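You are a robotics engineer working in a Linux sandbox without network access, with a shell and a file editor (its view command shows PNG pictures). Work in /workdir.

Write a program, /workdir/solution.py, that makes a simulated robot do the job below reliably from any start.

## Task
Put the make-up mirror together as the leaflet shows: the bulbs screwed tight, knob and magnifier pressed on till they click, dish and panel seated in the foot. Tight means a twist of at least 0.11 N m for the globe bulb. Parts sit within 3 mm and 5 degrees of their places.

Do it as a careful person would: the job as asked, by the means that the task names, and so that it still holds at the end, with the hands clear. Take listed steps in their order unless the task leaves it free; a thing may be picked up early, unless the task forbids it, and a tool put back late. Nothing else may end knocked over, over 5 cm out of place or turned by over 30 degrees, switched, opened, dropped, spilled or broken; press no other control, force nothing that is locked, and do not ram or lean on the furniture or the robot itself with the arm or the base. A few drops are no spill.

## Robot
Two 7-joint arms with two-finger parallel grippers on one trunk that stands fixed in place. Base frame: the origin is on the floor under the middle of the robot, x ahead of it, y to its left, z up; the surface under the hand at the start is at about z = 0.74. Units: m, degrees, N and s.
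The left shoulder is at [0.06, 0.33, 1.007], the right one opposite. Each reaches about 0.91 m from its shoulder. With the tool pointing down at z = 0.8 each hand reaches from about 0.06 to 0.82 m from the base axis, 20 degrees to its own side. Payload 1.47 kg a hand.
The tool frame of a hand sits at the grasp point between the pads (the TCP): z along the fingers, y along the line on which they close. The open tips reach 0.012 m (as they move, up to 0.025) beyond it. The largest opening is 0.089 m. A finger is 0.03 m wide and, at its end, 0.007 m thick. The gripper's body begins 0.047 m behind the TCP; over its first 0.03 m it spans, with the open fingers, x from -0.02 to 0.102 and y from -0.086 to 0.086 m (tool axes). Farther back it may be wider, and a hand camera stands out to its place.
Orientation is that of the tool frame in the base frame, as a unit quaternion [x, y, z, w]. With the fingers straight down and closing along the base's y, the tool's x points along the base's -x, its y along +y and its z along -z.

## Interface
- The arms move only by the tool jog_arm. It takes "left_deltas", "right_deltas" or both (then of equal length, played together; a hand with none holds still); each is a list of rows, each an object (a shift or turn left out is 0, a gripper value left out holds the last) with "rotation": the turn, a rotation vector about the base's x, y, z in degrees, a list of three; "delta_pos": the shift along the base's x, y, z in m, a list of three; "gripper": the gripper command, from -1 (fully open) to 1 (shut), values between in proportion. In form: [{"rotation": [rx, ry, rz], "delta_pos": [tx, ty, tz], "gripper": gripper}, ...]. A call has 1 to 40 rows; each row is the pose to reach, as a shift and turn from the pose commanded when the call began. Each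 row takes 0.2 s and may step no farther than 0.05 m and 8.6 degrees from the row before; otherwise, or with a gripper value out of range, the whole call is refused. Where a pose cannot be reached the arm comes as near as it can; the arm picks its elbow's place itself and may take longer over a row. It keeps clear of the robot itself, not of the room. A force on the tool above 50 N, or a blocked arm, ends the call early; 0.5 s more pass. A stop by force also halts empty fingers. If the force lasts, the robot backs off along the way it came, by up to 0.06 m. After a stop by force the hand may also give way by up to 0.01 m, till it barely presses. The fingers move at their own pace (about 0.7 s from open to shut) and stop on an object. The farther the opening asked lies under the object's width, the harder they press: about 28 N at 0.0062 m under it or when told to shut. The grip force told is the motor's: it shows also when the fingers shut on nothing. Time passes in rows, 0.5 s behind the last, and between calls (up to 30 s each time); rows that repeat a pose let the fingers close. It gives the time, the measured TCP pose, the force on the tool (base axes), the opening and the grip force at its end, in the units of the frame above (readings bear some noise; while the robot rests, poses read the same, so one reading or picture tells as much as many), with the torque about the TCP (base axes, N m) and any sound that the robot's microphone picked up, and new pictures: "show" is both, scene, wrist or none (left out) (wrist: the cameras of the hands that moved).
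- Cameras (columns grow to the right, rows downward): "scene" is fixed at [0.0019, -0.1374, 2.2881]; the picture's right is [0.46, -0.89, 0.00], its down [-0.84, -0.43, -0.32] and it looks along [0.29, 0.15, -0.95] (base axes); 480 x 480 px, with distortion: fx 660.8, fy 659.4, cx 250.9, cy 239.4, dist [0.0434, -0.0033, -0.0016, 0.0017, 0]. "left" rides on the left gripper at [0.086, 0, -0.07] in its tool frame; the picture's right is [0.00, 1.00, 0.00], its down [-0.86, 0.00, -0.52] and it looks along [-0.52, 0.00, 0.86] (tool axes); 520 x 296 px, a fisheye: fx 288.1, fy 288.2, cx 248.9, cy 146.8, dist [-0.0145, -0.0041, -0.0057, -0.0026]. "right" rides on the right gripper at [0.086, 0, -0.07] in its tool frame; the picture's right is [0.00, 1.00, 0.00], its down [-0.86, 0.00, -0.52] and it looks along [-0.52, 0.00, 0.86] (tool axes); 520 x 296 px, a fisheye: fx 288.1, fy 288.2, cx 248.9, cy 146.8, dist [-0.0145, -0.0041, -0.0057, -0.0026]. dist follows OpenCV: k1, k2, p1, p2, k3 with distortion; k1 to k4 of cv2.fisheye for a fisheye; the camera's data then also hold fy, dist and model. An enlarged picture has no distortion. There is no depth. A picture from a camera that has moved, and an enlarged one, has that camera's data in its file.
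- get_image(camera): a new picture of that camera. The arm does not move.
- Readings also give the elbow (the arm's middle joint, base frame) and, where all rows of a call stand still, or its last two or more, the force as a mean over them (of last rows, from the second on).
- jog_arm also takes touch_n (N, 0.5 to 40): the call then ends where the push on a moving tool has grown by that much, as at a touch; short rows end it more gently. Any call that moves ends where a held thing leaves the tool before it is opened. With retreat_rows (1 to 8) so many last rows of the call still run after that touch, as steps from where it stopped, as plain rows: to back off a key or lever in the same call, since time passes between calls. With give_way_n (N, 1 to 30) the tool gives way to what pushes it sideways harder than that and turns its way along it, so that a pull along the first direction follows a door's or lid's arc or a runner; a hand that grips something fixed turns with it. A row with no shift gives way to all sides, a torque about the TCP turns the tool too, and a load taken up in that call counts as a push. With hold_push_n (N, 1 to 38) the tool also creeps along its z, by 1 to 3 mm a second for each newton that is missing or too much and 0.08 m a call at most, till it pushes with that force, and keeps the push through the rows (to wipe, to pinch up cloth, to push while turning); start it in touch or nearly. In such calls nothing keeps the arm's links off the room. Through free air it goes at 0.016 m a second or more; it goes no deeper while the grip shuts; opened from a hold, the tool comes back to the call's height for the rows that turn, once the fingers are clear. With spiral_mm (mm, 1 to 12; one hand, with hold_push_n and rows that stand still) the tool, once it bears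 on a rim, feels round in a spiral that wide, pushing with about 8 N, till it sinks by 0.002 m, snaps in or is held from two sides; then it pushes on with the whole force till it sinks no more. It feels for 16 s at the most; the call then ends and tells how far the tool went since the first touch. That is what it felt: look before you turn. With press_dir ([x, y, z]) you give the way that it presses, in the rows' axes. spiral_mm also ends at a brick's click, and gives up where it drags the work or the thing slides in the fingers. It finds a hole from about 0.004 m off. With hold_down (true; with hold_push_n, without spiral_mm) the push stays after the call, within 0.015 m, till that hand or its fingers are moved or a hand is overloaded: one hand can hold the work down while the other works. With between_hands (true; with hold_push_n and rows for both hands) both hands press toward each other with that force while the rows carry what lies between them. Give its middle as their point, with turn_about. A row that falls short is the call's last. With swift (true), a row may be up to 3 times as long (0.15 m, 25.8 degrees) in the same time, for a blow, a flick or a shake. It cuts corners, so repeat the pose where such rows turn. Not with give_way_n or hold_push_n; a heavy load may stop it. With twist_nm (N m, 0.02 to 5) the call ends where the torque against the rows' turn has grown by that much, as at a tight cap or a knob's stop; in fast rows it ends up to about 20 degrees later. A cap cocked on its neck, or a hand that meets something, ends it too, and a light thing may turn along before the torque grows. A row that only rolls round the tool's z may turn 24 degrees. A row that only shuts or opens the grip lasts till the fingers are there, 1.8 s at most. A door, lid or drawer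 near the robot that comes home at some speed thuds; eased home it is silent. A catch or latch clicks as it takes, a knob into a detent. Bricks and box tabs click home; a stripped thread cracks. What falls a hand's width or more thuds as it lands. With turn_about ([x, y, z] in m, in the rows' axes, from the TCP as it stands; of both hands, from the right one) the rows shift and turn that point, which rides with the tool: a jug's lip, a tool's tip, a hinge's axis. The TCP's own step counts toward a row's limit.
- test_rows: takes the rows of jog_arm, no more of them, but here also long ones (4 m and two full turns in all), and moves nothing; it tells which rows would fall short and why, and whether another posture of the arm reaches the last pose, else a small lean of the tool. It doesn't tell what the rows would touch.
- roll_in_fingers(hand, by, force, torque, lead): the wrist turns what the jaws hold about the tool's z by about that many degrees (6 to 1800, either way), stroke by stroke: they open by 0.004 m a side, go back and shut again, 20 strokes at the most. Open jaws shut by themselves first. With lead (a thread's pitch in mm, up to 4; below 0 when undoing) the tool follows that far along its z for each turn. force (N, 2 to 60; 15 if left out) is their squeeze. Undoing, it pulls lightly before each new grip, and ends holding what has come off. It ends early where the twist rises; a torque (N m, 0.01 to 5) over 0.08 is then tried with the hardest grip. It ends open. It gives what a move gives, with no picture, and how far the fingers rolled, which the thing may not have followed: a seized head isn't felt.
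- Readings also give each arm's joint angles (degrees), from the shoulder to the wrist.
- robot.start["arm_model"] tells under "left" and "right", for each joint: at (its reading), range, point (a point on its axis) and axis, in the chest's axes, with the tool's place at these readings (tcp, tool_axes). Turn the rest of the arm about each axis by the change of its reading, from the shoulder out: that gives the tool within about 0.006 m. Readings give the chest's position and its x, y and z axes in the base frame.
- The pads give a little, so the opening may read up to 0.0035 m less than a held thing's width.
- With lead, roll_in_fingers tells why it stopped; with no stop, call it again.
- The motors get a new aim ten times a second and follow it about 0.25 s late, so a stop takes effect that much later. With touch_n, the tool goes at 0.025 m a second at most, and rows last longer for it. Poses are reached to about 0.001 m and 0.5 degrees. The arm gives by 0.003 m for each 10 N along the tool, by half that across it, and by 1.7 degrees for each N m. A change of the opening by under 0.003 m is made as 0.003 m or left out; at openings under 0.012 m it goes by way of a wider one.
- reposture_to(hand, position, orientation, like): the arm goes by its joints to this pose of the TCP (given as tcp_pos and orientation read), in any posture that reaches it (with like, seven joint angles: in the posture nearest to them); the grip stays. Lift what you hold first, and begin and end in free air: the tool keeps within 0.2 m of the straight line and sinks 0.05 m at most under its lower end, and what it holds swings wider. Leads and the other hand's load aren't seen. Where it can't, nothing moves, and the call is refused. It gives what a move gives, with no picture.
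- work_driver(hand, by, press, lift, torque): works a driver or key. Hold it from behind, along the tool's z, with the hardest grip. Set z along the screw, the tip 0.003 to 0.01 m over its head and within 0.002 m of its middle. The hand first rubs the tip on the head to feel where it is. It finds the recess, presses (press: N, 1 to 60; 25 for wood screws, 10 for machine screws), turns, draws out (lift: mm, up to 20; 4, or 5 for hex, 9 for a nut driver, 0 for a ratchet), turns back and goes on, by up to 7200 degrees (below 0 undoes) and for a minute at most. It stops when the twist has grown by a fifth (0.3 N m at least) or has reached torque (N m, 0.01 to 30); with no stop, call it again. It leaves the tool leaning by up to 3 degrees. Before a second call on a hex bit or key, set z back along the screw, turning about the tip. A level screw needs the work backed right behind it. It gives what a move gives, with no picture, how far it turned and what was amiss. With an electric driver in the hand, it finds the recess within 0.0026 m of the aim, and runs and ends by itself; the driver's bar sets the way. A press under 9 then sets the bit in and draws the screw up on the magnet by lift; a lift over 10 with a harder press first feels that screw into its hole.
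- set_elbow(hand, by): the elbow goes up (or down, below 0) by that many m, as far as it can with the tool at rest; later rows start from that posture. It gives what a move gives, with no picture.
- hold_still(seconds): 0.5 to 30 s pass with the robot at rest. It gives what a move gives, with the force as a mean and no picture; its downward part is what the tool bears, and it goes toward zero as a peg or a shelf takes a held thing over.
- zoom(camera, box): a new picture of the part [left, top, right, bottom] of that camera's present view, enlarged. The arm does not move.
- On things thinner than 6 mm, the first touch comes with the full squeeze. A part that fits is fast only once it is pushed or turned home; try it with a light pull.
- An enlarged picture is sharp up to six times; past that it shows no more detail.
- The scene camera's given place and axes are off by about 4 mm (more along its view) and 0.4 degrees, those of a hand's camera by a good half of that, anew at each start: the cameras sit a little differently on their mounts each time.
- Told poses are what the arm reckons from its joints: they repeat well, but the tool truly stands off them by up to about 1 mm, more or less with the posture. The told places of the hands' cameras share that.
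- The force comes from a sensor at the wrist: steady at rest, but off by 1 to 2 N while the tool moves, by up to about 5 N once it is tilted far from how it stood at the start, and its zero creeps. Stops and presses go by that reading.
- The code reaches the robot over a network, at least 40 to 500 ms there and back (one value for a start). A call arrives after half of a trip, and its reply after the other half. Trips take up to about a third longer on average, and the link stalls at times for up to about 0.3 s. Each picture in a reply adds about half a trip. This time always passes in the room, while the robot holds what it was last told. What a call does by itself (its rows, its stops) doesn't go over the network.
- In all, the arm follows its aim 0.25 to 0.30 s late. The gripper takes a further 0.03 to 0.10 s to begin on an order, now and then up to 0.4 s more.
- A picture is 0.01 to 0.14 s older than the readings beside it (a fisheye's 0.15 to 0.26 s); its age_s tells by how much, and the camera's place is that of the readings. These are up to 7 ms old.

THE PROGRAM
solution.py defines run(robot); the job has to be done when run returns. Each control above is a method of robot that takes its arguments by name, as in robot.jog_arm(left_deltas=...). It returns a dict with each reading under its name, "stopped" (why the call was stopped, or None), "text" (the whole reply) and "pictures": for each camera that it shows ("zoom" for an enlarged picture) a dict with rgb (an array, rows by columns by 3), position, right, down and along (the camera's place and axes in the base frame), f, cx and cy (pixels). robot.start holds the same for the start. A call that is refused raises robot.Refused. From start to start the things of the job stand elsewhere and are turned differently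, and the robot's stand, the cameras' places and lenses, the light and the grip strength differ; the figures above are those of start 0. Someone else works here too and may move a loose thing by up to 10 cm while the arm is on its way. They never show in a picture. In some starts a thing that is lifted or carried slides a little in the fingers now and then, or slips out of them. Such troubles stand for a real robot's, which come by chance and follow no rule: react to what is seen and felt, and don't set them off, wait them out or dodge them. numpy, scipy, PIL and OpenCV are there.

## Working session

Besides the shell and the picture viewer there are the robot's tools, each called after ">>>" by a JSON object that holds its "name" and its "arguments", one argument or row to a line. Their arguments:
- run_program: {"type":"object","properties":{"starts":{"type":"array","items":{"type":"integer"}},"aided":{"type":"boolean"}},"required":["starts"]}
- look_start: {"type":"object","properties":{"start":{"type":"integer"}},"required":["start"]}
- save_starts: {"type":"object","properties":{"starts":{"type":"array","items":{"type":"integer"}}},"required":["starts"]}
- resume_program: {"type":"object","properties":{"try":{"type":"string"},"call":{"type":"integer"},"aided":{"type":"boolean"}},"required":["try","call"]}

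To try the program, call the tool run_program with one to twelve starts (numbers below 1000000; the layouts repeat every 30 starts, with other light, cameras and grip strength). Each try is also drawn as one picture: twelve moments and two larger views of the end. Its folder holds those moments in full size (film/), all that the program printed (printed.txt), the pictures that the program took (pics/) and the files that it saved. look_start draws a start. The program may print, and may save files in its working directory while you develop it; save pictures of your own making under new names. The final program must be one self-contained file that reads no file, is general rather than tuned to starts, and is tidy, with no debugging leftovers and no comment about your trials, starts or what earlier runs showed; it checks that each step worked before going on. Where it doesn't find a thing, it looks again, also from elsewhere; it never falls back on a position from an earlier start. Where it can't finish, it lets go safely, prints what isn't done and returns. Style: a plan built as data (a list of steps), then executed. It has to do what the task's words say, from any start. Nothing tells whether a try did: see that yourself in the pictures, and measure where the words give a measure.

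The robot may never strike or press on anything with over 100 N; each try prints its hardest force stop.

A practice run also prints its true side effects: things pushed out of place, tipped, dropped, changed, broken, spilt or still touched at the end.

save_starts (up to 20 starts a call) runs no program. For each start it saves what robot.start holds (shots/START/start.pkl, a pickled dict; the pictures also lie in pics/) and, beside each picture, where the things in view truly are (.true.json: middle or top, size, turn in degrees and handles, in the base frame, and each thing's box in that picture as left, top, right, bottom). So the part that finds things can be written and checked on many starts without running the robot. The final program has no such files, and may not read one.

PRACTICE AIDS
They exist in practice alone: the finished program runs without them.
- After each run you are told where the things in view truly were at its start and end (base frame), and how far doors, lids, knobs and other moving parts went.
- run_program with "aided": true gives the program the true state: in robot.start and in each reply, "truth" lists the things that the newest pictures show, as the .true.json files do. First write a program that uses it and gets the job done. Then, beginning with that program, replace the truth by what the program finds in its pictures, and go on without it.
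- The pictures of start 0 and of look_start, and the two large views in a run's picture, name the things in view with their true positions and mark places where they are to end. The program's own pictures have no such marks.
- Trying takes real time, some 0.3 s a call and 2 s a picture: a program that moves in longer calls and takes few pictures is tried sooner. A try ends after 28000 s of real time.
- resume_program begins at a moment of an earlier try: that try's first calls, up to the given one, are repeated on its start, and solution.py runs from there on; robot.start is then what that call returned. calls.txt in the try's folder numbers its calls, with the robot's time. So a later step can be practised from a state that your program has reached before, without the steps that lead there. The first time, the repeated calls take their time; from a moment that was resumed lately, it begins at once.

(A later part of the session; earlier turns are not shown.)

```bash
cd /workdir/dev; cat src/20_arm.py
```

```text
# ------------------------------------------------------------------------- the robot's body

FULL_OPENING = 0.089
CAMERA_ON_TOOL = Pose([0.086, 0, -0.07], axes([-0.516, 0, 0.8565], Y))


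def fingertip(opening):
    """How far the fingertips reach beyond the TCP; they swing on links."""
    return np.sqrt(0.057 ** 2 - (opening / 2 - 0.008) ** 2) - 0.0315


def finger_points(opening):
    """Points on the finger of the tool's +y side: pad, rib, pivots and knuckle."""
    y, z = opening / 2, fingertip(opening)
    knuckle = np.interp(opening, [0, 0.033, FULL_OPENING], [0.052, 0.068, 0.087])
    behind = np.interp(opening, [0, 0.033, FULL_OPENING], [0.038, 0.045, 0.068])
    return np.vstack([
        lattice(np.linspace(-0.0155, 0.0155, 13), [y, y + 0.0035, y + 0.007], [z]),
        lattice(np.linspace(-0.0155, 0.0155, 5), [y, y + 0.007], z - np.linspace(0.006, 0.04, 6)),
        lattice(np.linspace(-0.008, 0.008, 5), [y + 0.0135], z - np.linspace(0.01, 0.04, 5)),
        lattice([-0.014, 0.014], [y + 0.018], [z - 0.045]),
        lattice([-0.011, 0.011], [y + 0.025], [z - 0.052]),
        lattice([-0.011, 0.011], [y + 0.033], [z - 0.06]),
        lattice([-0.007, 0.007], [knuckle], [-behind, -behind - 0.006])])


def finger_edges(opening):
    """The straight edges of the fingers that the camera sees against the room."""
    y, z = opening / 2 + 0.0001, fingertip(opening)
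    ends = np.array([[[-0.0105, y, z - 0.0009], [0.0105, y, z - 0.0009]],
                     [[-0.015, y, z - 0.028], [-0.015, y, z - 0.005]],
                     [[0.0156, y + 0.00695, z - 0.016], [0.0156, y + 0.00695, z - 0.004]],
                     [[0.015, y + 0.003, z - 0.0014], [0.015, y + 0.006, z - 0.0014]]])
    return tuple(map(np.vstack, zip(*[stroke(*pair) for pair in (*ends, *ends * [1, -1, 1])])))


def finger_solids(opening):
    """The fingers as they stand in the camera's way."""
    y, z = opening / 2, fingertip(opening)
    parts = [(0.016, y, y + 0.007, z - 0.045, z),
             (0.009, y + 0.007, y + 0.0135, z - 0.045, z - 0.009),
             (0.016, y - 0.001, y + 0.028, z - 0.075, z - 0.036)]
    return [block((-x, x), (s * inner, s * outer), zs) for x, inner, outer, *zs in parts
            for s in (-1, 1)]


PALM = np.vstack([
    balls_at(lattice([-0.012, 0.012], np.linspace(-0.042, 0.042, 6), [-0.057, -0.075]), 0.012),
    balls_at(lattice([0], np.linspace(-0.022, 0.022, 3), [-0.095, -0.12]), 0.031),
    balls_at(lattice([0], [0], np.linspace(-0.14, -0.26, 7)), 0.045),
    balls_at(lattice([-0.052], [-0.017, 0, 0.017], [-0.086, -0.101, -0.116]), 0.006),
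    balls_at([[0.093, 0, -0.083], [0.07, 0, -0.097], [0.05, 0, -0.11]], [0.023, 0.009, 0.009])])


def hand_balls(opening):
    finger = finger_points(opening)
    return np.vstack([balls_at(finger), balls_at(finger * [1, -1, 1]), PALM])


class Chain:
    """Kinematics of one arm, for many postures at once."""

    def __init__(self, start, side):
        model = start["arm_model"][side]
        chest = Pose(start["chest position"], np.transpose(start["chest axes"]))
        self.zero = np.radians(model["at"])
        self.low, self.high = np.radians(model["range"]).T
        self.low[3] = np.radians(25)    # the arm will not straighten its elbow any farther
        self.points = chest(model["point"])
        self.axes = unit(np.array(model["axis"]) @ chest.R.T)
        self.tool = chest @ Pose(model["tcp"], axes(model["tool_axes"][2], model["tool_axes"][0]))
        self.cross = np.array([np.cross(np.eye(3), axis) for axis in self.axes])

    def forward(self, q):
        """Tool places, tool orientations, joint places and joint axes."""
        d = (np.atleast_2d(q) - self.zero)[..., None, None]
        turns = np.eye(3) + np.sin(d) * self.cross + (1 - np.cos(d)) * (self.cross @ self.cross)
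        R, shift = np.tile(np.eye(3), (len(d), 1, 1)), np.zeros((len(d), 3))
        points, directions = np.empty((2, len(d), 7, 3))
        for i in range(7):
            points[:, i], directions[:, i] = R @ self.points[i] + shift, R @ self.axes[i]
            R = R @ turns[:, i]
            shift = points[:, i] - R @ self.points[i]
        return R @ self.tool.p + shift, R @ self.tool.R, points, directions

    def pose(self, q):
        p, R = self.forward(q)[:2]
        return Pose(p[0], R[0])

    def solve(self, pose, seeds, rounds=25):
        """Postures that reach the pose, each with the third joint of its seed; which do."""
        q = np.array(seeds, float)
        for _ in range(rounds):
            p, R, points, directions = self.forward(q)
            spin = Rotation.from_matrix(pose.R @ R.transpose(0, 2, 1)).as_rotvec()
            error = np.hstack([pose.p - p, 0.3 * spin])
            size = np.linalg.norm(error, axis=1)
            if size.max() < 1e-4:
                break
            J = np.concatenate([np.cross(directions, p[:, None] - points), 0.3 * directions], 2)
            J[:, 2] = 0
            damping = (1e-6 + 0.01 * size)[:, None, None] * np.eye(6)
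            normal = J.transpose(0, 2, 1) @ J + damping
            step = (J @ np.linalg.solve(normal, error[..., None]))[..., 0]
            q += step / np.maximum(1, np.abs(step).max(axis=1, keepdims=True) / 0.5)
        return q, size < 3e-4

    def slack(self, q):
        """Degrees left to the nearest end of a joint."""
        return np.degrees(np.minimum(q - self.low, self.high - q).min(axis=-1))

    def postures(self, pose):
        toward = pose.p - 0.25 * pose.z - self.points[0]
        swing = np.radians(azimuth_of(toward)) * np.sign(self.axes[0, 2])
        seeds = [[swing - third, 0.2, third, 2.0, fifth, sixth, 0]
                 for third in np.radians(np.arange(-60, 61, 15))
                 for fifth, sixth in ((0, 1.2), (1.8, 1.4), (-1.8, 1.4), (0, -0.8))]
        q, good = self.solve(pose, seeds)
        q[:, ::2] = (q[:, ::2] + np.pi) % (2 * np.pi) - np.pi
        q = q[good & (self.slack(q) > 4)]
        return q[np.unique(np.round(q, 1) + 0.0, axis=0, return_index=True)[1]]

    def link_balls(self, q):
        """Balls round the upper arm, elbow, forearm and wrist; the joints bulge outward."""
        _, _, points, directions = self.forward(q)
        shoulder, elbow, wrist = points[0, [1, 3, 5]]
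        at_shoulder, at_elbow, at_wrist = np.sign(shoulder[1]) * directions[0, [1, 3, 5]]
        along = unit(directions[0, 4] * (directions[0, 4] @ (wrist - elbow)))
        root, neck = wrist - 0.26 * along, wrist - 0.125 * along
        return np.vstack([
            balls_at(np.linspace(shoulder, points[0, 2], 5)[1:], 0.058),
            balls_at(np.linspace(shoulder - 0.09 * at_shoulder, (shoulder + elbow) / 2, 3), 0.06),
            balls_at(np.linspace(elbow, elbow + 0.085 * at_elbow, 3), 0.055),
            balls_at(np.linspace(elbow + 0.085 * at_elbow, root + 0.04 * at_elbow, 3)[1:], 0.052),
            balls_at(np.linspace(root, neck, 4), 0.052),
            balls_at(np.linspace(neck + 0.03 * at_wrist, wrist + 0.07 * at_wrist, 3), 0.042),
            balls_at(np.linspace(wrist, wrist + 0.035 * at_wrist, 2), 0.047)])


class Arm:
    """One arm: its readings, its camera and its moves."""

    def __init__(self, robot, side, room):
        self.robot, self.side, self.room = robot, side, room
        self.chain = Chain(robot.start, side)
        self.first_picture = robot.start["pictures"][side]
        self.column = drum(0.07, (0, self.chain.points[0, 2]), self.chain.points[0, :2])
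        self.wood = None                # the table's tints as this camera sees them
        self.lens = Pose()              # how the camera truly sits, against its told place
        self.held = None                # the thing that it carries
        self.width = 0.0                # how wide that is between the pads
        self.way_out = None             # the free pose from which it went in among things
        self.snaps = 0                  # how many catches it has heard
        self.still = True               # whether the robot has rested since it last moved
        self.chosen = None              # the end of the way that it chose last
        self.failed = []                # the ends of ways on which the present step has failed
        self.other = None
        self.read(robot.start)
        self.aim = self.pose            # the pose last commanded

    def read(self, reply):
        own = {key[len(self.side) + 1:]: value for key, value in reply.items()
               if key.startswith(self.side + "_")}
        self.pose = Pose(own["tcp_pos"], Rotation.from_quat(own["orientation"]).as_matrix())
        self.q = np.radians(own["joint angles"])
        self.force, self.torque = np.array(own["wrist_force"]), np.array(own["torque"])
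        self.opening = own["width"]

    def call(self, control, **arguments):
        try:
            reply = getattr(self.robot, control)(**arguments)
        except self.robot.Refused as refusal:
            raise Trouble(f"{control} was refused: {refusal}") from None
        if self.side + "_tcp_pos" in reply:
            self.read(reply)
            self.other.read(reply)
        self.still = self.other.still = control not in ("jog_arm", "reposture_to")
        self.snaps += "snap" in reply["text"].partition("heard:")[2]
        return reply

    def rest(self, seconds=0.5):
        return self.call("hold_still", seconds=seconds)

    # Straight moves.

    def play(self, rows, **options):
        """Plays rows of (pose, opening or None). Returns the reply of the last call."""
        for first in range(0, len(rows), 40):
            deltas = []
            for pose, opening in rows[first:first + 40]:
                deltas.append({"delta_pos": (pose.p - self.aim.p).tolist(),
                               "rotation": self.aim.turn_to(pose).tolist()})
                if opening is not None:
                    deltas[-1]["gripper"] = float(np.clip(1 - 2 * opening / FULL_OPENING, -1, 1))
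            reply = self.call("jog_arm", **{self.side + "_deltas": deltas}, **options)
            if "out of reach" in reply["text"]:
                self.aim = self.pose
                raise Trouble(f"the {self.side} hand fell short of a pose")
            if reply["stopped"]:
                self.aim = self.pose
                if not options:
                    raise Trouble(f"the {self.side} hand was stopped: {reply['stopped']}")
                break
            self.aim = pose
        return reply

    def line(self, goal, step=0.025, swing=7.0, opening=None, **options):
        """Goes straight to the goal, by at most step and swing in each row."""
        rows = max(1.0, distance(goal.p, self.aim.p) / step,
                   np.linalg.norm(self.aim.turn_to(goal)) / swing)
        shares = np.linspace(0, 1, int(np.ceil(rows)) + 1)[1:]
        return self.play([(self.aim.toward(goal, s), opening) for s in shares], **options)

    def shift(self, by, **options):
        return self.line(self.aim.shifted(by), **options)

    def settle_at(self, goal, **options):
        """Goes to the goal through free air and takes up what the servo leaves over."""
        self.aim = self.pose
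        self.line(goal, **options)
        if distance(goal.p, self.pose.p) > 0.0005:
            self.shift(goal.p - self.pose.p)
        self.aim = self.pose

    def touch(self, by, force, step=0.002):
        """Feels its way along a shift. Tells whether it met something."""
        return bool(self.shift(by, step=step, touch_n=force)["stopped"])

    def push(self, force, rows=8, **options):
        """Presses with that force, along the tool unless the options give another way."""
        self.play([(self.aim, None)] * rows, hold_push_n=force, **options)
        self.aim = self.pose

    def bear(self, force, tolerance=1.5):
        """Shifts the hand, which holds something fixed, till it reads that force."""
        for _ in range(10):
            if distance(force, self.force) > tolerance:
                self.shift(np.clip((self.force - force) / 2500, -0.004, 0.004))

    def open(self, opening):
        return self.play([(self.aim, opening)])

    def grip(self, width):
        """Shuts the fingers and checks that they hold something of that width."""
        self.open(0)
        self.width = width
        if not self.holds():
            raise Trouble(f"the fingers stopped at {self.opening:.4f} m, not at {width} m")

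    def holds(self):
        return -0.004 < self.opening - self.width < 0.002

    def take_over(self, thing):
        """Notes that the thing is in the fingers; they draw a light one to their middle."""
        self.held = thing
        thing.put(thing.pose, self)
        if thing.kind.small:
            thing.local.p[1] = 0

    def slips(self, swing):
        """Poses to which the thing in the fingers may have slid or swung."""
        pose = self.held.pose
        pivot = pose.p if self.held.kind.small else self.pose.p
        return [pose.turned(self.pose.y, by * swing, pivot).shifted(-drop * Z)
                for by, drop in product((-2, -1, 0, 1, 2), (0, 0.005, 0.01))]

    def release(self, carrier=None, by=0.009):
        """Opens a little and leaves what it held to stand, or to go with the carrier."""
        if self.held:
            self.held.put(self.held.pose, carrier)
        self.held, self.aim = None, self.pose
        self.open(min(self.width + by, FULL_OPENING))

    def withdraw(self):
        """Goes back to the free pose from which it came."""
        self.aim = self.pose
        if self.way_out and distance(self.way_out.p, self.pose.p) > 0.003:
            self.line(self.way_out, step=0.015)
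        self.way_out = None

    # Moves through free air.

    def solids(self, q=None):
        """This arm, as it stands or in that posture, for the other one to keep clear of."""
        q, pose = (self.q, self.pose) if q is None else (q, self.chain.pose(q))
        shoulder = self.chain.points[0]
        hand = balls_at([[0, 0, 0.005], [0, 0.03, -0.06], [0, -0.03, -0.06], [0.09, 0, -0.085],
                         [-0.01, 0, -0.11], [0, 0, -0.17], [0, 0, -0.23]],
                        [0.02 + self.opening / 2, 0.035, 0.035, 0.025, 0.055, 0.048, 0.048])
        balls = np.vstack([self.chain.link_balls(q), carried(pose, hand)])
        return [ball(row[3], row[:3]) for row in balls] + [self.column, ball(0.11, shoulder)]

    def obstacles(self, skip=()):
        return self.room.solids([*skip, self.held]) + self.other.solids()

    def balls(self, opening=None, loaded=True):
        """The hand and what it holds, in the tool frame."""
        hand = hand_balls(self.opening if opening is None else opening)
        if not (self.held and loaded):
            return hand
        return np.vstack([hand, carried(self.held.local, self.held.kind.balls())])

    def link_gap(self, q, solids):
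        links = self.chain.link_balls(q)
        return min(gap(links, solids), gap(links[-7:], [self.column]))

    def posture(self, poses, solids):
        """The cost and the joints of the best posture from which to follow these poses."""
        track = [self.chain.postures(poses[0])]
        if not len(track[0]):
            return np.inf, None
        good = np.ones(len(track[0]), bool)
        for pose in poses[1:]:
            q, solved = self.chain.solve(pose, track[-1])
            good &= solved & (self.chain.slack(q) > 4) & (np.abs(q - track[-1]).max(axis=1) < 1.2)
            track.append(q)
        best = np.inf, None
        for way in np.stack(track, axis=1)[good]:
            room = min(self.link_gap(q, solids) for q in way[[0, len(way) // 2, -1]])
            elbow = self.chain.forward(way)[2][:, 3, 2].min()
            cost = (np.abs(way[0] - self.q) @ [0.4, 0.4, 0.3, 0.3, 0.3, 0.3, 0.1]
                    + 60 * max(0.0, 0.04 - room) + 8 * max(0.0, 1.2 - elbow) + 0.5 * abs(way[0, 2])
                    + 0.08 * max(0.0, 15 - self.chain.slack(way * [1, 1, 1, 1, 1, 1, 0]).min())
                    + (len(poses) > 1) * 8 * max(0.0, 0.45 - np.abs(way[:, 5]).min()))
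            if room > 0.01 and cost < best[0]:
                best = (cost, way[0])
        return best

    def can_follow(self, poses):
        """Whether straight moves take the hand through these poses from its present posture."""
        q = self.q[None]
        for pose in poses:
            q, solved = self.chain.solve(pose, q)
            if not solved[0] or self.chain.slack(q[0]) < 2:
                return False
        return True

    def rate(self, options, opening, solids):
        """Of options, each a cost and a row of poses, the cheapest that the arm can follow
        without touching anything; what it holds has to be clear only at the first pose.
        Returns the whole cost, the poses and the posture to begin in."""
        hands = self.balls(opening), self.balls(opening, loaded=False)
        rated, best = [], (np.inf, None, None)
        for cost, poses in options:
            room = np.full(len(solids), 0.012)
            for i in reversed(range(len(poses))):
                room = np.minimum(room, gaps(carried(poses[i], hands[i > 0]), solids, 0.012))
                if room.min() < 0.001:
                    break
            else:
                again = sum(is_near(end, poses[-1], 0.01, 18) for end in self.failed)
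                rated.append((cost + 3 * ((1 - room / 0.012) ** 2).sum() + 2 * again, poses))
        for cost, poses in sorted(rated, key=lambda option: option[0]):
            if cost + 0.5 < best[0]:
                extra, q = self.posture(poses, solids)
                if cost + extra < best[0]:
                    best = (cost + extra, poses, q)
        return best

    def leg_is_clear(self, a, b, solids, hand, margins):
        count = 2 + int(np.abs(b - a).max() / 0.05)
        way = np.linspace(a, b, count)
        places, orientations = self.chain.forward(way)[:2]
        chord = np.linspace(places[0], places[-1], count)
        if (np.linalg.norm(places - chord, axis=1).max() > 0.16
                or places[:, 2].min() < min(places[[0, -1], 2].min() - 0.012, TABLE + 0.2)
                or places[:, 2].min() < places[[0, -1], 2].min() - 0.035):
            return False
        for i in np.argsort(np.abs(np.arange(count) - count / 2)):
            if (gap(carried(Pose(places[i], orientations[i]), hand), solids, 0.022) < margins[0]
                    or i % 2 and self.link_gap(way[i], solids) < margins[1]):
                return False
        return True

    def stations(self, goal, scatter):
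        """Postures beside the direct way to the goal posture: raised ones, drawn back ones and
        so many more that are scattered round each."""
        chance = np.random.default_rng(len(self.failed))
        for between in np.linspace(self.q, goal, 5):
            pose = self.chain.pose(between)
            home = unit((self.chain.points[0] + 0.25 * X - pose.p) * [1, 1, 0])
            for by in (0.05 * Z, 0.12 * Z, 0.22 * Z, -0.07 * pose.z, 0.06 * Z + 0.1 * home,
                       0.15 * Z + 0.18 * home, 0.1 * Z - 0.1 * X,
                       *chance.uniform([-0.25, -0.2, 0], [0.05, 0.2, 0.22], (scatter, 3))):
                q, solved = self.chain.solve(pose.shifted(by), [between])
                if solved[0] and self.chain.slack(q[0]) > 4:
                    yield q[0]

    def route(self, goal):
        """The shortest clear chain of postures to the goal posture."""
        solids, hand = self.obstacles(), self.balls()
        ends = min(gap(carried(self.chain.pose(q), hand), solids) for q in (self.q, goal))
        margins = (min(0.022, ends - 0.2 * abs(ends) - 0.001),
                   min(0.008, self.link_gap(self.q, solids) - 0.003))

        def is_clear(a, b):
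            return self.leg_is_clear(a, b, solids, hand, margins)

        if is_clear(self.q, goal):
            return [goal]
        for scatter in (0, 10, 35):
            stations = [self.q, goal, *[q for q in self.stations(goal, scatter) if is_clear(q, q)]]
            queue, reached = [(0.0, 0.0, [0])], set()
            while queue:
                _, length, way = heapq.heappop(queue)
                here = stations[way[-1]]
                if way[-1] in reached or len(way) > 1 and not is_clear(stations[way[-2]], here):
                    continue
                if way[-1] == 1:
                    return [stations[i] for i in way[1:]]
                reached.add(way[-1])
                for i in set(range(len(stations))) - reached:
                    longer = length + 0.4 + distance(here, stations[i])
                    heapq.heappush(queue, (longer + distance(stations[i], goal), longer, way + [i]))
        raise NoRoom(f"there is no clear way for the {self.side} arm")

    def swing_to(self, q, pose=None, splits=3):
        """Goes by the joints to a posture; in smaller legs where the robot refuses a long one."""
        goal = pose or self.chain.pose(q)
        try:
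            reply = self.call("reposture_to", hand=self.side, position=goal.p.tolist(),
                              orientation=Rotation.from_matrix(goal.R).as_quat().tolist(),
                              like=np.degrees(q).tolist())
        except Trouble:
            if not splits:
                raise
            self.swing_to((self.q + q) / 2, None, splits - 1)
            return self.swing_to(q, pose, splits - 1)
        self.aim = self.pose
        if reply["stopped"]:
            raise Trouble(f"the {self.side} arm was stopped: {reply['stopped']}")

    def travel(self, pose, q):
        """Goes to the pose by the joints, round everything known to be in the room."""
        self.way_out = None
        for station in self.route(q)[:-1]:
            self.swing_to(station)
        self.swing_to(q, pose)

    def go(self, options, opening=None, skip=()):
        """Travels to the beginning of the best of the options and returns its poses."""
        _, poses, q = self.rate(options, opening, self.obstacles(skip))
        if poses is None:
            raise NoRoom(f"the {self.side} hand has no room")
        self.chosen = poses[-1]
        if opening is not None and opening < self.opening - 0.002:
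            self.open(opening)
        self.travel(poses[0], q)
        if opening is not None and opening > self.opening + 0.002:
            self.open(opening)
        self.way_out = poses[0]
        return poses

    def park(self):
        """Goes up and aside, out of the way of the work and of the other arm."""
        y = {"left": 0.5, "right": -0.25}[self.side]
        self.go([(0, [Pose([0.33, y, 1.08], axes(-Z, heading(azimuth)))])
                 for azimuth in range(0, 360, 45)])

    # The camera.

    def aim_camera(self, target, places, rolls=(0, 160, 180, 200)):
        """Turns the camera on the target from one of the places, each given with its cost."""
        self.go([(cost, [Pose(place, axes(target - place, np.cross(target - place, heading(roll))))
                         @ CAMERA_ON_TOOL.inv()]) for cost, place in places for roll in rolls])

    def calibrate(self):
        """Finds how the camera sits on its mount, from where it sees the hand's own fingers."""
        views = []
        for opening, sides in ((0.033, [[1, -1]]), (FULL_OPENING, [[1], [-1]])):
            self.open(opening)
            edges = finger_edges(self.opening)[0]
            views += [self.view(self.pose(edges[np.isin(np.sign(edges[:, 1]), side)]))
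                      for side in sides]
        for view in views:
            view.screens = []
        told, fingers = views[0].told, OwnFingers("fingers", [], [], [])
        found = fit(fingers, told, views, [0.002, 0.002, 0.004, 0.25, 0.25, 0.25], reach=0.004)
        if found.match < 0.6:
            raise Trouble(f"the {self.side} camera does not see its fingers clearly")
        self.lens = found.pose.inv() @ told

    def view(self, around=None):
        """A picture of this hand's camera: all of it, or enlarged to hold these points."""
        if not self.still:
            self.rest()
        if around is None:
            picture = self.call("get_image", camera=self.side)["pictures"][self.side]
            return View(picture, self)
        whole = self.first_picture
        height, width = whole["rgb"].shape[:2]
        pixels = project(whole, (self.pose @ CAMERA_ON_TOOL @ self.lens).inv()(around))
        low, high = pixels.min(axis=0), pixels.max(axis=0)
        half = np.minimum(max(44.0, (high - low).max() / 2), [width / 2, height / 2])
        middle = np.clip((low + high) / 2, half, [width, height] - half)
        box = np.round(np.concatenate([middle - half, middle + half])).astype(int).tolist()
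        return View(self.call("zoom", camera=self.side, box=box)["pictures"]["zoom"], self)
```

```bash
cd /workdir/dev; cat src/30_view.py; cat go.sh build.sh dev.py off.py
```

```text
# ------------------------------------------------------------------------------- pictures

def project(picture, local):
    """Pixels of points given in the camera's frame."""
    x, y, z = np.moveaxis(np.asarray(local), -1, 0)
    if picture.get("model") == "fisheye":
        r = np.maximum(np.hypot(x, y), 1e-9)
        t = np.minimum(np.arctan2(r, z), 1.3)
        scale = t * np.polyval([*picture["dist"][3::-1], 1], t * t) / r
    else:
        scale = 1 / np.maximum(z, 1e-6)
    return np.stack([picture["cx"] + picture["f"] * x * scale,
                     picture["cy"] + picture.get("fy", picture["f"]) * y * scale], axis=-1) - 0.5


def sample(image, pixels):
    """The image's values at pixels, given as an array of rows by columns by 2."""
    return cv2.remap(image, pixels.astype(np.float32), None, cv2.INTER_LINEAR,
                     borderMode=cv2.BORDER_REPLICATE)


def tints(rgb):
    """Lightness, blueness and greenness, on scales along which the light only shifts them."""
    r, g, b = np.moveaxis(np.log(rgb + 4), -1, 0)
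    return np.stack([(r + g + b) / 3, b - r, g - (r + b) / 2], axis=-1)


def ramp(value, none, full):
    return np.clip((value - none) / (full - none), 0, 1)


COLOURS = {     # how well tints, taken against those of the table's wood, go with each colour
    "wood": lambda l, b, g: ramp(np.abs(b), 0.14, 0.08) * ramp(np.abs(g), 0.08, 0.04),
    "white": lambda l, b, g: (ramp(b + 0.2 * ramp(l, 0.45, 0.65), 0.05, 0.14) * ramp(b, 0.5, 0.38)
                              * ramp(l, -0.5, -0.15) * ramp(g, -0.14, -0.08)),
    "blue": lambda l, b, g: ramp(b, 0.4, 0.55) * ramp(l, -1.1, -0.8),
    "pink": lambda l, b, g: ramp(g, -0.17, -0.3),
    "copper": lambda l, b, g: ramp(g, -0.03, -0.065) * ramp(g, -0.3, -0.2) * ramp(b, 0.1, 0.0),
    "dark": lambda l, b, g: ramp(l, -0.3, -0.7)}


class View:
    """A picture of a hand camera, with where it was taken from."""

    def __init__(self, picture, arm):
        self.picture, self.tool, self.opening = picture, arm.pose, arm.opening
        self.told = Pose(picture["position"], axes(picture["along"], np.array(picture["right"])))
        self.camera = self.told @ arm.lens
        self.rgb = picture["rgb"].astype(np.float32)
        self.screens = [solid.moved(arm.pose, 0.001) for solid in finger_solids(arm.opening)]
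        self.wood = self.find_wood() if arm.wood is None else arm.wood
        light, blue, green = self.wood
        usual = np.exp(light + np.array([-blue / 2, green, blue / 2]) - green / 3)
        mix = np.array([[1 / 3, 1 / 3, 1 / 3], [-0.7, 0, 0.7], [-0.5, 1, -0.5]], np.float32)
        self.tones = (self.rgb / usual.astype(np.float32)) @ mix.T
        self.softened = {}

    def find_wood(self):
        """The tints of the table: the warmest colour that covers much of the picture."""
        seen = tints(cv2.GaussianBlur(self.rgb, (0, 0), 2)).reshape(-1, 3)
        seen = seen[seen[:, 0] > np.percentile(seen[:, 0], 40)]
        return np.median(seen[np.abs(seen[:, 1] - np.percentile(seen[:, 1], 20)) < 0.05], axis=0)

    def pixels(self, points):
        return project(self.picture, self.camera.inv()(points))

    def density(self, points):
        """Pixels to a metre at these points."""
        return self.picture["f"] / np.linalg.norm(points - self.camera.p, axis=-1)

    def shows(self, points, screens=()):
        pixels, size = self.pixels(points), self.rgb.shape[1::-1]
        shown = ((pixels > 2) & (pixels < np.subtract(size, 3))).all(axis=1)
        rays = unit(points - self.camera.p)
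        for solid in [*self.screens, *screens]:
            toward = solid.pose.p - self.camera.p
            behind = shown & ((rays @ toward) ** 2 > toward @ toward - solid.half @ solid.half)
            if behind.any():
                shown[behind] = ~solid.hides(points[behind], self.camera.p)
        return shown

    def soft(self, blur, layer="tones"):
        level = max(0, int(round(2 * np.log2(blur / 0.8))))
        if (layer, level) not in self.softened:
            self.softened[layer, level] = cv2.GaussianBlur(getattr(self, layer), (0, 0),
                                                           0.8 * 2 ** (level / 2))
        return self.softened[layer, level]

    def colours(self, points, size):
        """Tints against the wood at a grid of points, each taken over a spot of that size."""
        soft = self.soft(size * self.density(points.mean(axis=(0, 1))), "rgb")
        return np.moveaxis(tints(sample(soft, self.pixels(points))) - self.wood, -1, 0)

    def edges_near(self, points, ways, reach, contrast):
        """For points on an expected edge: its normal in the picture, how far along the normal
        the likeliest true edge lies (pixels), how clear it is (0 to 1) and the width searched."""
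        pixels = self.pixels(points)
        along = unit(self.pixels(points + 1e-4 * ways) - pixels + 1e-12)
        normals = along[:, ::-1] * [1, -1]
        density = float(np.median(self.density(points)))
        width = max(1.3, reach * density)
        blur = max(0.8, width / 5, 0.00025 * density)
        count = int(np.ceil(3 * width / blur)) + 3
        steps = 0.7 * blur * np.arange(-count, count + 1)
        across = pixels[:, None] + steps[:, None] * normals[:, None]
        profile = np.mean([sample(self.soft(blur), across + blur * side * along[:, None])
                           for side in (-3, -1.5, 0, 1.5, 3)], axis=0)
        slope = np.linalg.norm((profile[:, 2:] - profile[:, :-2]) * contrast, axis=2)
        before, peak, after = slope[:, :-2], slope[:, 1:-1], slope[:, 2:]
        offsets = steps[2:-2] + 0.35 * blur * (before - after) / np.minimum(
            before - 2 * peak + after, -1e-6)
        clear = peak ** 2 / (peak ** 2 + 0.035 ** 2) * ((peak > before) & (peak >= after))
        likely = np.sqrt(peak) * clear * np.exp(-0.5 * (offsets / width) ** 2)
        best = np.arange(len(points)), likely.argmax(axis=1)
        return normals, np.clip(offsets[best], steps[0], steps[-1]), clear[best], width


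class Sighting:
    """Where a thing was found, how much of its outline was in view and how much of it matched."""

    def __init__(self, pose, seen=0.0, matched=()):
        self.pose, self.seen = pose, seen
        self.match = sum(matched) / max(1, len(matched))
        self.evidence = sum(matched) - 0.45 * len(matched)


def fit(kind, guess, views, slack, reach=0.002, screens=()):
    """Moves the guess till the kind's outline lies on the edges in the views; slack is how far
    off the guess may be in its own axes (m and degrees), reach how far away edges are sought."""
    slack = np.concatenate([slack[:3], np.radians(slack[3:])]) + 1e-7
    six, found = np.zeros(6), Sighting(guess)
    for width in np.geomspace(reach, max(0.0004, kind.cell / 5), 6):
        pose, rows, seen, matched = guess.nudged(six), [], [], []
        nearby = [guess.nudged(six + 1e-5 * e) for e in np.eye(6)]
        for view in views:
            points, ways = kind.outline(view, pose)
            own = np.ones(len(points), bool)
            for solid in kind.body:
                own &= ~solid.hides(points, pose.inv()(view.camera.p))
            shown = own & view.shows(pose(points), screens)
            if shown.sum() < 6:
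                continue
            points, ways = points[shown], ways[shown] @ pose.R.T
            normals, offsets, clear, searched = view.edges_near(pose(points), ways, width,
                                                                kind.contrast)
            pixels = view.pixels(pose(points))
            slopes = np.stack([((view.pixels(other(points)) - pixels) * normals).sum(axis=1)
                               for other in nearby], axis=1) * 1e5
            rows.append(np.column_stack([slopes / searched, offsets / searched, clear]))
            seen.append(shown.sum() / own.sum())
            matched += list(clear * (np.abs(offsets) < 1.3 * searched))
        if not rows:
            return Sighting(guess)
        rows, step = np.vstack(rows), np.zeros(6)
        slopes, offsets, clear = rows[:, :6], rows[:, 6], rows[:, 7]
        for spread in (1.0, 0.7, 0.5, 0.5):
            weights = 4 * clear / (1 + ((offsets - slopes @ step) / spread) ** 2)
            step = np.linalg.solve((slopes.T * weights) @ slopes + np.diag(slack ** -2),
                                   (slopes.T * weights) @ offsets - six / slack ** 2)
        six = six + step
        found = Sighting(guess.nudged(six), max(seen), matched)
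    return found


@dataclass(eq=False)
class Kind:
    """A kind of thing. Its frame lies in the face that is looked at, with z out of it."""
    name: str
    body: list              # the solids that it fills
    marks: list             # the solids whose edges show in a picture
    colours: list           # rows of a colour, a weight (below 0: ruled out) and points in the face
    height: float = 0.0     # of its frame above what it lies on
    period: float = 360     # the turn after which it looks the same; 0 if it is round
    cell: float = 0.0015    # the grid on which it is searched
    least: tuple = (0.55, 0.85)     # how well outline and colours have to match
    contrast: tuple = (1, 1, 1)     # the weights of lightness, blueness and greenness at its edges

    @property
    def small(self):
        return self.cell < 0.002

    def outline(self, view, pose):
        """Points on its edges and their directions, in its own frame."""
        eye = pose.inv()(view.camera.p)
        return map(np.vstack, zip(*[mark.outline(eye) for mark in self.marks]))

    def balls(self):
        """Points and balls that stand for its body when it is carried."""
        return np.vstack([balls_at(solid.pose.p, solid.half[0]) if solid.rounded == 3
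                          else balls_at(solid.outline(1e3 * Z)[0][::2]) for solid in self.body])

    def colour_match(self, view, pose, screens=()):
        """From 0 to 1: how well the colours in the view go with the thing at that pose."""
        total, weights = 0.0, 1e-6
        for colour, weight, points in self.colours:
            points = pose(points)[view.shows(pose(points), screens)]
            if len(points):
                share = COLOURS[colour](*view.colours(points[None], self.cell / 2)).mean()
                total += abs(weight) * (share if weight > 0 else 1 - share)
                weights += abs(weight)
        return total / weights

    def scan(self, view, plane, span, turns=180, count=3, screens=()):
        """The likeliest poses in a plane, up to span (m, in x and y) from its middle and up to
        turns degrees from its x axis."""
        points, ways = map(np.vstack, zip(*[mark.outline(1e3 * Z) for mark in self.marks]))
        keep = (np.abs(points[:, 2]) < 0.004) & (np.abs(ways[:, 2]) < 0.5)
        points, ways = points[keep], ways[keep]
        size = np.linalg.norm(np.vstack([points, *[c[2] for c in self.colours]]), axis=1).max()
        rim = int(size / self.cell) + 2
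        xs, ys = (np.arange(-n, n + 1) * self.cell
                  for n in (np.multiply(span, np.ones(2)) / self.cell).astype(int) + rim)
        grid = plane(lattice(xs, ys, [0])).reshape(len(xs), len(ys), 3)
        shown = view.shows(grid.reshape(-1, 3), screens).reshape(len(xs), len(ys))
        if not shown.any():
            return []
        shown = cv2.erode(shown.astype(np.float32), np.ones((3, 3)))
        top = sample(view.soft(0.5 * self.cell * view.density(plane.p)), view.pixels(grid))
        slope = np.gradient(top, axis=0) + 1j * np.gradient(top, axis=1)
        grain = (slope ** 2).sum(axis=2) / ((np.abs(slope) ** 2).sum(axis=2) + 0.03 ** 2)
        tint = view.colours(grid, self.cell / 2)
        layers = [(-grain.real, points, (ways[:, 0] + 1j * ways[:, 1]) ** 2),
                  (-grain.imag, points, (ways[:, 0] + 1j * ways[:, 1]) ** 2 / 1j)]
        layers += [(weight * (COLOURS[colour](*tint) - (weight < 0)), spots, None)
                   for colour, weight, spots in self.colours]
        layers = [(cv2.GaussianBlur((image * shown).astype(np.float32), (0, 0), 0.8), *rest)
                  for image, *rest in layers]
        step = np.degrees(2.2 * self.cell / size)
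        half = min(turns, self.period / 2)
        yaws = np.linspace(-half, half, 2 * int(np.ceil(half / step)) + 1)
        scores = np.zeros((len(yaws), len(xs), len(ys)), np.float32)
        for score, yaw in zip(scores, yaws):
            for image, spots, phases in layers:
                kernel = np.zeros((2 * rim + 1,) * 2, np.float32)
                cells = np.round((spots @ turn(Z, yaw).T)[:, :2] / self.cell).astype(int) + rim
                values = 1 if phases is None else 1.5 * (phases * np.exp(2j * np.radians(yaw))).real
                np.add.at(kernel, tuple(cells.T), values / len(spots))
                score += cv2.filter2D(image, -1, kernel, borderType=cv2.BORDER_CONSTANT)
        scores = scores[:, rim:-rim, rim:-rim]
        best = scores.max(axis=0)
        peaks = np.argwhere((best == maximum_filter(best, 7)) & (best > 0.4))
        peaks = sorted(peaks, key=lambda peak: -best[tuple(peak)])[:count]
        return [plane @ flat([xs[i + rim], ys[j + rim], 0], yaws[scores[:, i, j].argmax()])
                for i, j in peaks]


class OwnFingers(Kind):
    """The fingers that a hand camera sees, in the frame of the camera as it is told."""

    def outline(self, view, pose):
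        (points, ways), hand = finger_edges(view.opening), view.told.inv() @ view.tool
        return hand(points), ways @ hand.R.T


#!/bin/bash
# go.sh [run:step[:stop] ...] : build with the harness ; STOP=n env for plain runs
cd /workdir/dev; R=""
for a in "$@"; do IFS=: read r s e <<< "$a"; R="$R('$r',$s,${e:-99}),"; echo -n "$r "; grep "== step $s " /workdir/runs/$r/log.txt; done
echo "RESUME=[$R]; STOP=${STOP:-99}" > cfg.py
sh build.sh dev.py; python3 -m py_compile /workdir/solution.py
#!/bin/sh
# usage: build.sh [extra dev files...]
cd /workdir/dev; cat src/*.py "$@" > /workdir/solution.py


# ======== development harness (not part of the final program)
import pickle as _pk, sys as _sys, types as _ty, time as _tm, os as _os, traceback as _tb
_LOG = open('log.txt', 'w', buffering=1)
_N = [0, 0.0]; _TR = [None]
def _log(*a): _LOG.write(' '.join(map(str, a)) + '\n')
def _f(v, k=4): return '[' + ' '.join(f'{x:.{k}f}' for x in np.ravel(v)) + ']'
_call0 = Arm.call
def _call(self, control, **k):
    try: r = _call0(self, control, **k)
    except Trouble as e:
        _log('   REFUSED', e, _f(np.degrees(self.q), 0), _f(k.get('like', []), 0), _f(k.get('position', []), 3)); raise
    _TR[0] = r.get('truth', _TR[0])
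    _N[0] += 1; _N[1] = r.get('clock', _N[1])
    if control in ('jog_arm', 'reposture_to'):
        ex = [l[:200] for l in r['text'].split('\n') if l and not l.startswith(('left_', 'right_', 'chest', 'clock', 'stops so')) and 'allow a turn' not in l and 'as much as was asked' not in l] + ['STOP'] * bool(r['stopped'])
        o = {a: (round(b, 3) if isinstance(b, float) else b) for a, b in k.items() if a not in ('hand', 'position', 'orientation', 'like', 'left_deltas', 'right_deltas', 'press_dir')}
        _log(f'   .{_N[0]} {_N[1]:.0f}s {self.side[0]} {control[:3]}', _f(self.pose.p), f'w{self.opening:.4f} F', _f(self.force, 1), f'Tz{self.torque @ self.pose.z:.2f}', _f(np.degrees(self.q), 0) if control[0] == 'r' else f'j7 {np.degrees(self.q[6]):.0f}', o or '', *ex)
    return r
Arm.call = _call
def _overlay(name, views, thing):
    for i, v in enumerate(views):
        im = (255 * (v.rgb[..., ::-1] / 255) ** .7).astype(np.uint8).copy()
        P, T = thing.kind.outline(v, thing.pose); body = thing.kind.body; P = thing.pose(P); P = P[v.shows(P, [b.moved(thing.pose) for b in body])]
        for p in v.pixels(P): cv2.circle(im, (int(p[0] * 16), int(p[1] * 16)), 14, (0, 255, 0), -1, cv2.LINE_AA, 4)
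        cv2.imwrite(f'v{_N[0]:04d}_{name}_{thing.name}{i}.jpg', im)
_fit0 = fit; _last = []
def fit(outline, guess, views, *a, **k):
    f = _fit0(outline, guess, views, *a, **k); _last.append((f, views)); del _last[:-20]; return f
def _wrap(name):
    f0 = getattr(Job, name)
    def f(self, arm, thing, *a, **k):
        before = thing.pose; del _last[:]; ok = 'FAIL'
        try:
            r = f0(self, arm, thing, *a, **k); ok = ''; return r
        finally:
            d = (arm.pose.R.T if thing.carrier is arm else np.eye(3))
            _log(f'  {name} {ok} #{_N[0]} {thing.name}', _f(thing.pose.p), 'd', _f(1000 * d @ (thing.pose.p - before.p), 1), 'rot', _f(d @ before.turn_to(thing.pose), 1) if thing.kind.period else _f(thing.pose.z, 2), 'm', _f([x[0].match for x in _last[:6]], 2), 'seen', _f([x[0].seen for x in _last[:1]], 2))
            if _last:
                _overlay(name + ok, _last[-1][1], thing)
                _pk.dump(dict(before=(before.p, before.R), after=(thing.pose.p, thing.pose.R), held=thing.carrier is arm, truth=_TR[0], views=[dict(png=cv2.imencode('.png', v.picture['rgb'])[1], pic={k: x for k, x in v.picture.items() if k != 'rgb'}, tool=(v.tool.p, v.tool.R), opening=v.opening, lens=(arm.lens.p, arm.lens.R), wood=v.wood) for v in _last[-1][1]]), open(f'p{_N[0]:04d}_{name}_{thing.name}.pkl', 'wb'))
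    setattr(Job, name, f)
_wrap('look'); _wrap('measure'); _wrap('confirm')
_rate0 = Arm.rate
def _rate(self, options, *a, **k):
    t = _tm.time(); options = list(options); r = _rate0(self, options, *a, **k)
    if len(options) > 40 or r[0] > 8: _log(f'  rate {_sys._getframe(1).f_back and _sys._getframe(2).f_code.co_name} {len(options)} options cost {r[0]:.1f} {_tm.time() - t:.1f}s', *([_f(r[1][-1].z, 2), _f(r[1][-1].x, 2)] if r[1] else []))
    return r
Arm.rate = _rate
_stock0 = take_stock
def take_stock(job, arm, view, target):
    t = _tm.time(); m = job.room.missing(); _stock0(job, arm, view, target)
    if m: _log(f'  stock {_tm.time() - t:.0f}s wall {job.room.wall:.3f}', *[f'{x.name} {_f(x.pose.p, 3)} {azimuth_of(x.pose.z if x.kind is BULB else x.pose.x):.0f}' for x in m if not x.lost])
_i0 = insert
def insert(arm, seat, way, lead, force):
    n = _N[0]; s = _i0(arm, seat, way, lead, force); d = arm.held.pose.p - seat.p
    _log(f'  insert {arm.held.name} lead {lead:.3f} short {1000 * s:.1f} lateral', _f(1000 * (d - (d @ way) * way), 1), 'calls', _N[0] - n); return s
_t0 = tighten
def tighten(job, bulb, socket):
    _t0(job, bulb, socket); _log(f'  tight after {bulb.turned:.0f}')
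def print(*a): _log('!!', *a); _sys.stdout.write(' '.join(map(str, a)) + '\n')
_KINDS = {n: v for n, v in globals().items() if isinstance(v, Kind)}
def _io(robot, name, job=None):
    m = _ty.ModuleType(Job.__module__); m.__dict__.update(globals()); keep = _sys.modules.get(Job.__module__); _sys.modules[Job.__module__] = m
    class P(_pk.Pickler):
        def persistent_id(s, o): return 'robot' if o is robot else next((n for n, v in _KINDS.items() if v is o), None) if isinstance(o, Kind) else None
    class U(_pk.Unpickler):
        def persistent_load(s, i): return robot if i == 'robot' else _KINDS[i]
        def find_class(s, mod, n): return globals()[n] if n in globals() and isinstance(globals()[n], type) and not mod.startswith(('numpy', 'scipy')) else super().find_class(mod, n)
    try:
        if job is None: return U(open(name, 'rb')).load()
        P(open(name, 'wb')).dump(job)
    finally:
        if keep: _sys.modules[Job.__module__] = keep
exec(open('/workdir/dev/cfg.py').read())
_run0, _attempt0, _Job0 = run, attempt, Job
def attempt(job, step):
    i = PLAN.index(step)
    if RESUME and not RESUME[1] <= i <= (RESUME[2:] or [99])[0] or i > STOP: return True
    _io(job.right.robot, f'state{i}.pkl', (job, _N[0]))
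    _log(f'== step {i} {step.name} at call {_N[0]} {_N[1]:.0f}s real {_tm.time() - _T0:.0f}')
    return _attempt0(job, step)
def run(robot):
    global _T0
    _T0 = _tm.time()
    global RESUME
    if RESUME:
        saved = [(r, *_io(robot, f'/workdir/runs/{r[0]}/state{r[1]}.pkl')) for r in RESUME]
        RESUME, job, _N[0] = min(saved, key=lambda s: distance(s[1].right.pose.p, robot.start['right_tcp_pos']) + distance(s[1].left.pose.p, robot.start['left_tcp_pos']))
        def init(self, robot):
            self.__dict__.update(job.__dict__)
            for a in (self.left, self.right): a.read(robot.start)
        Job.__init__ = init
    try: _run0(robot)
    except Exception: _log(_tb.format_exc()); raise
    _log(f'== end {_N[0]} calls {_N[1]:.0f}s real {_tm.time() - _T0:.0f}')
"""offline access to a saved state:  from off import *; job=load('019_start0',2)"""
import os,sys,glob,time,pickle
os.chdir('/tmp')
exec(''.join(open(f).read() for f in sorted(glob.glob('/workdir/dev/src/*.py')))+open('/workdir/dev/dev.py').read())
del print
np.set_printoptions(precision=4,suppress=True,linewidth=170)
class Rob:
    class Refused(Exception): pass
def load(run,step): return _io(Rob(),f'/workdir/runs/{run}/state{step}.pkl')[0]

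def shot(f):
    d=pickle.load(open(f,'rb')); vs=[]
    for v in d['views']:
        class A: pose=Pose(*v['tool']); opening=v['opening']; lens=Pose(*v['lens']); wood=v['wood']
        vs.append(View(dict(v['pic'],rgb=cv2.imdecode(v['png'],1)),A))
    return vs,Pose(*d['before']),Pose(*d['after']),d
io=_io
```

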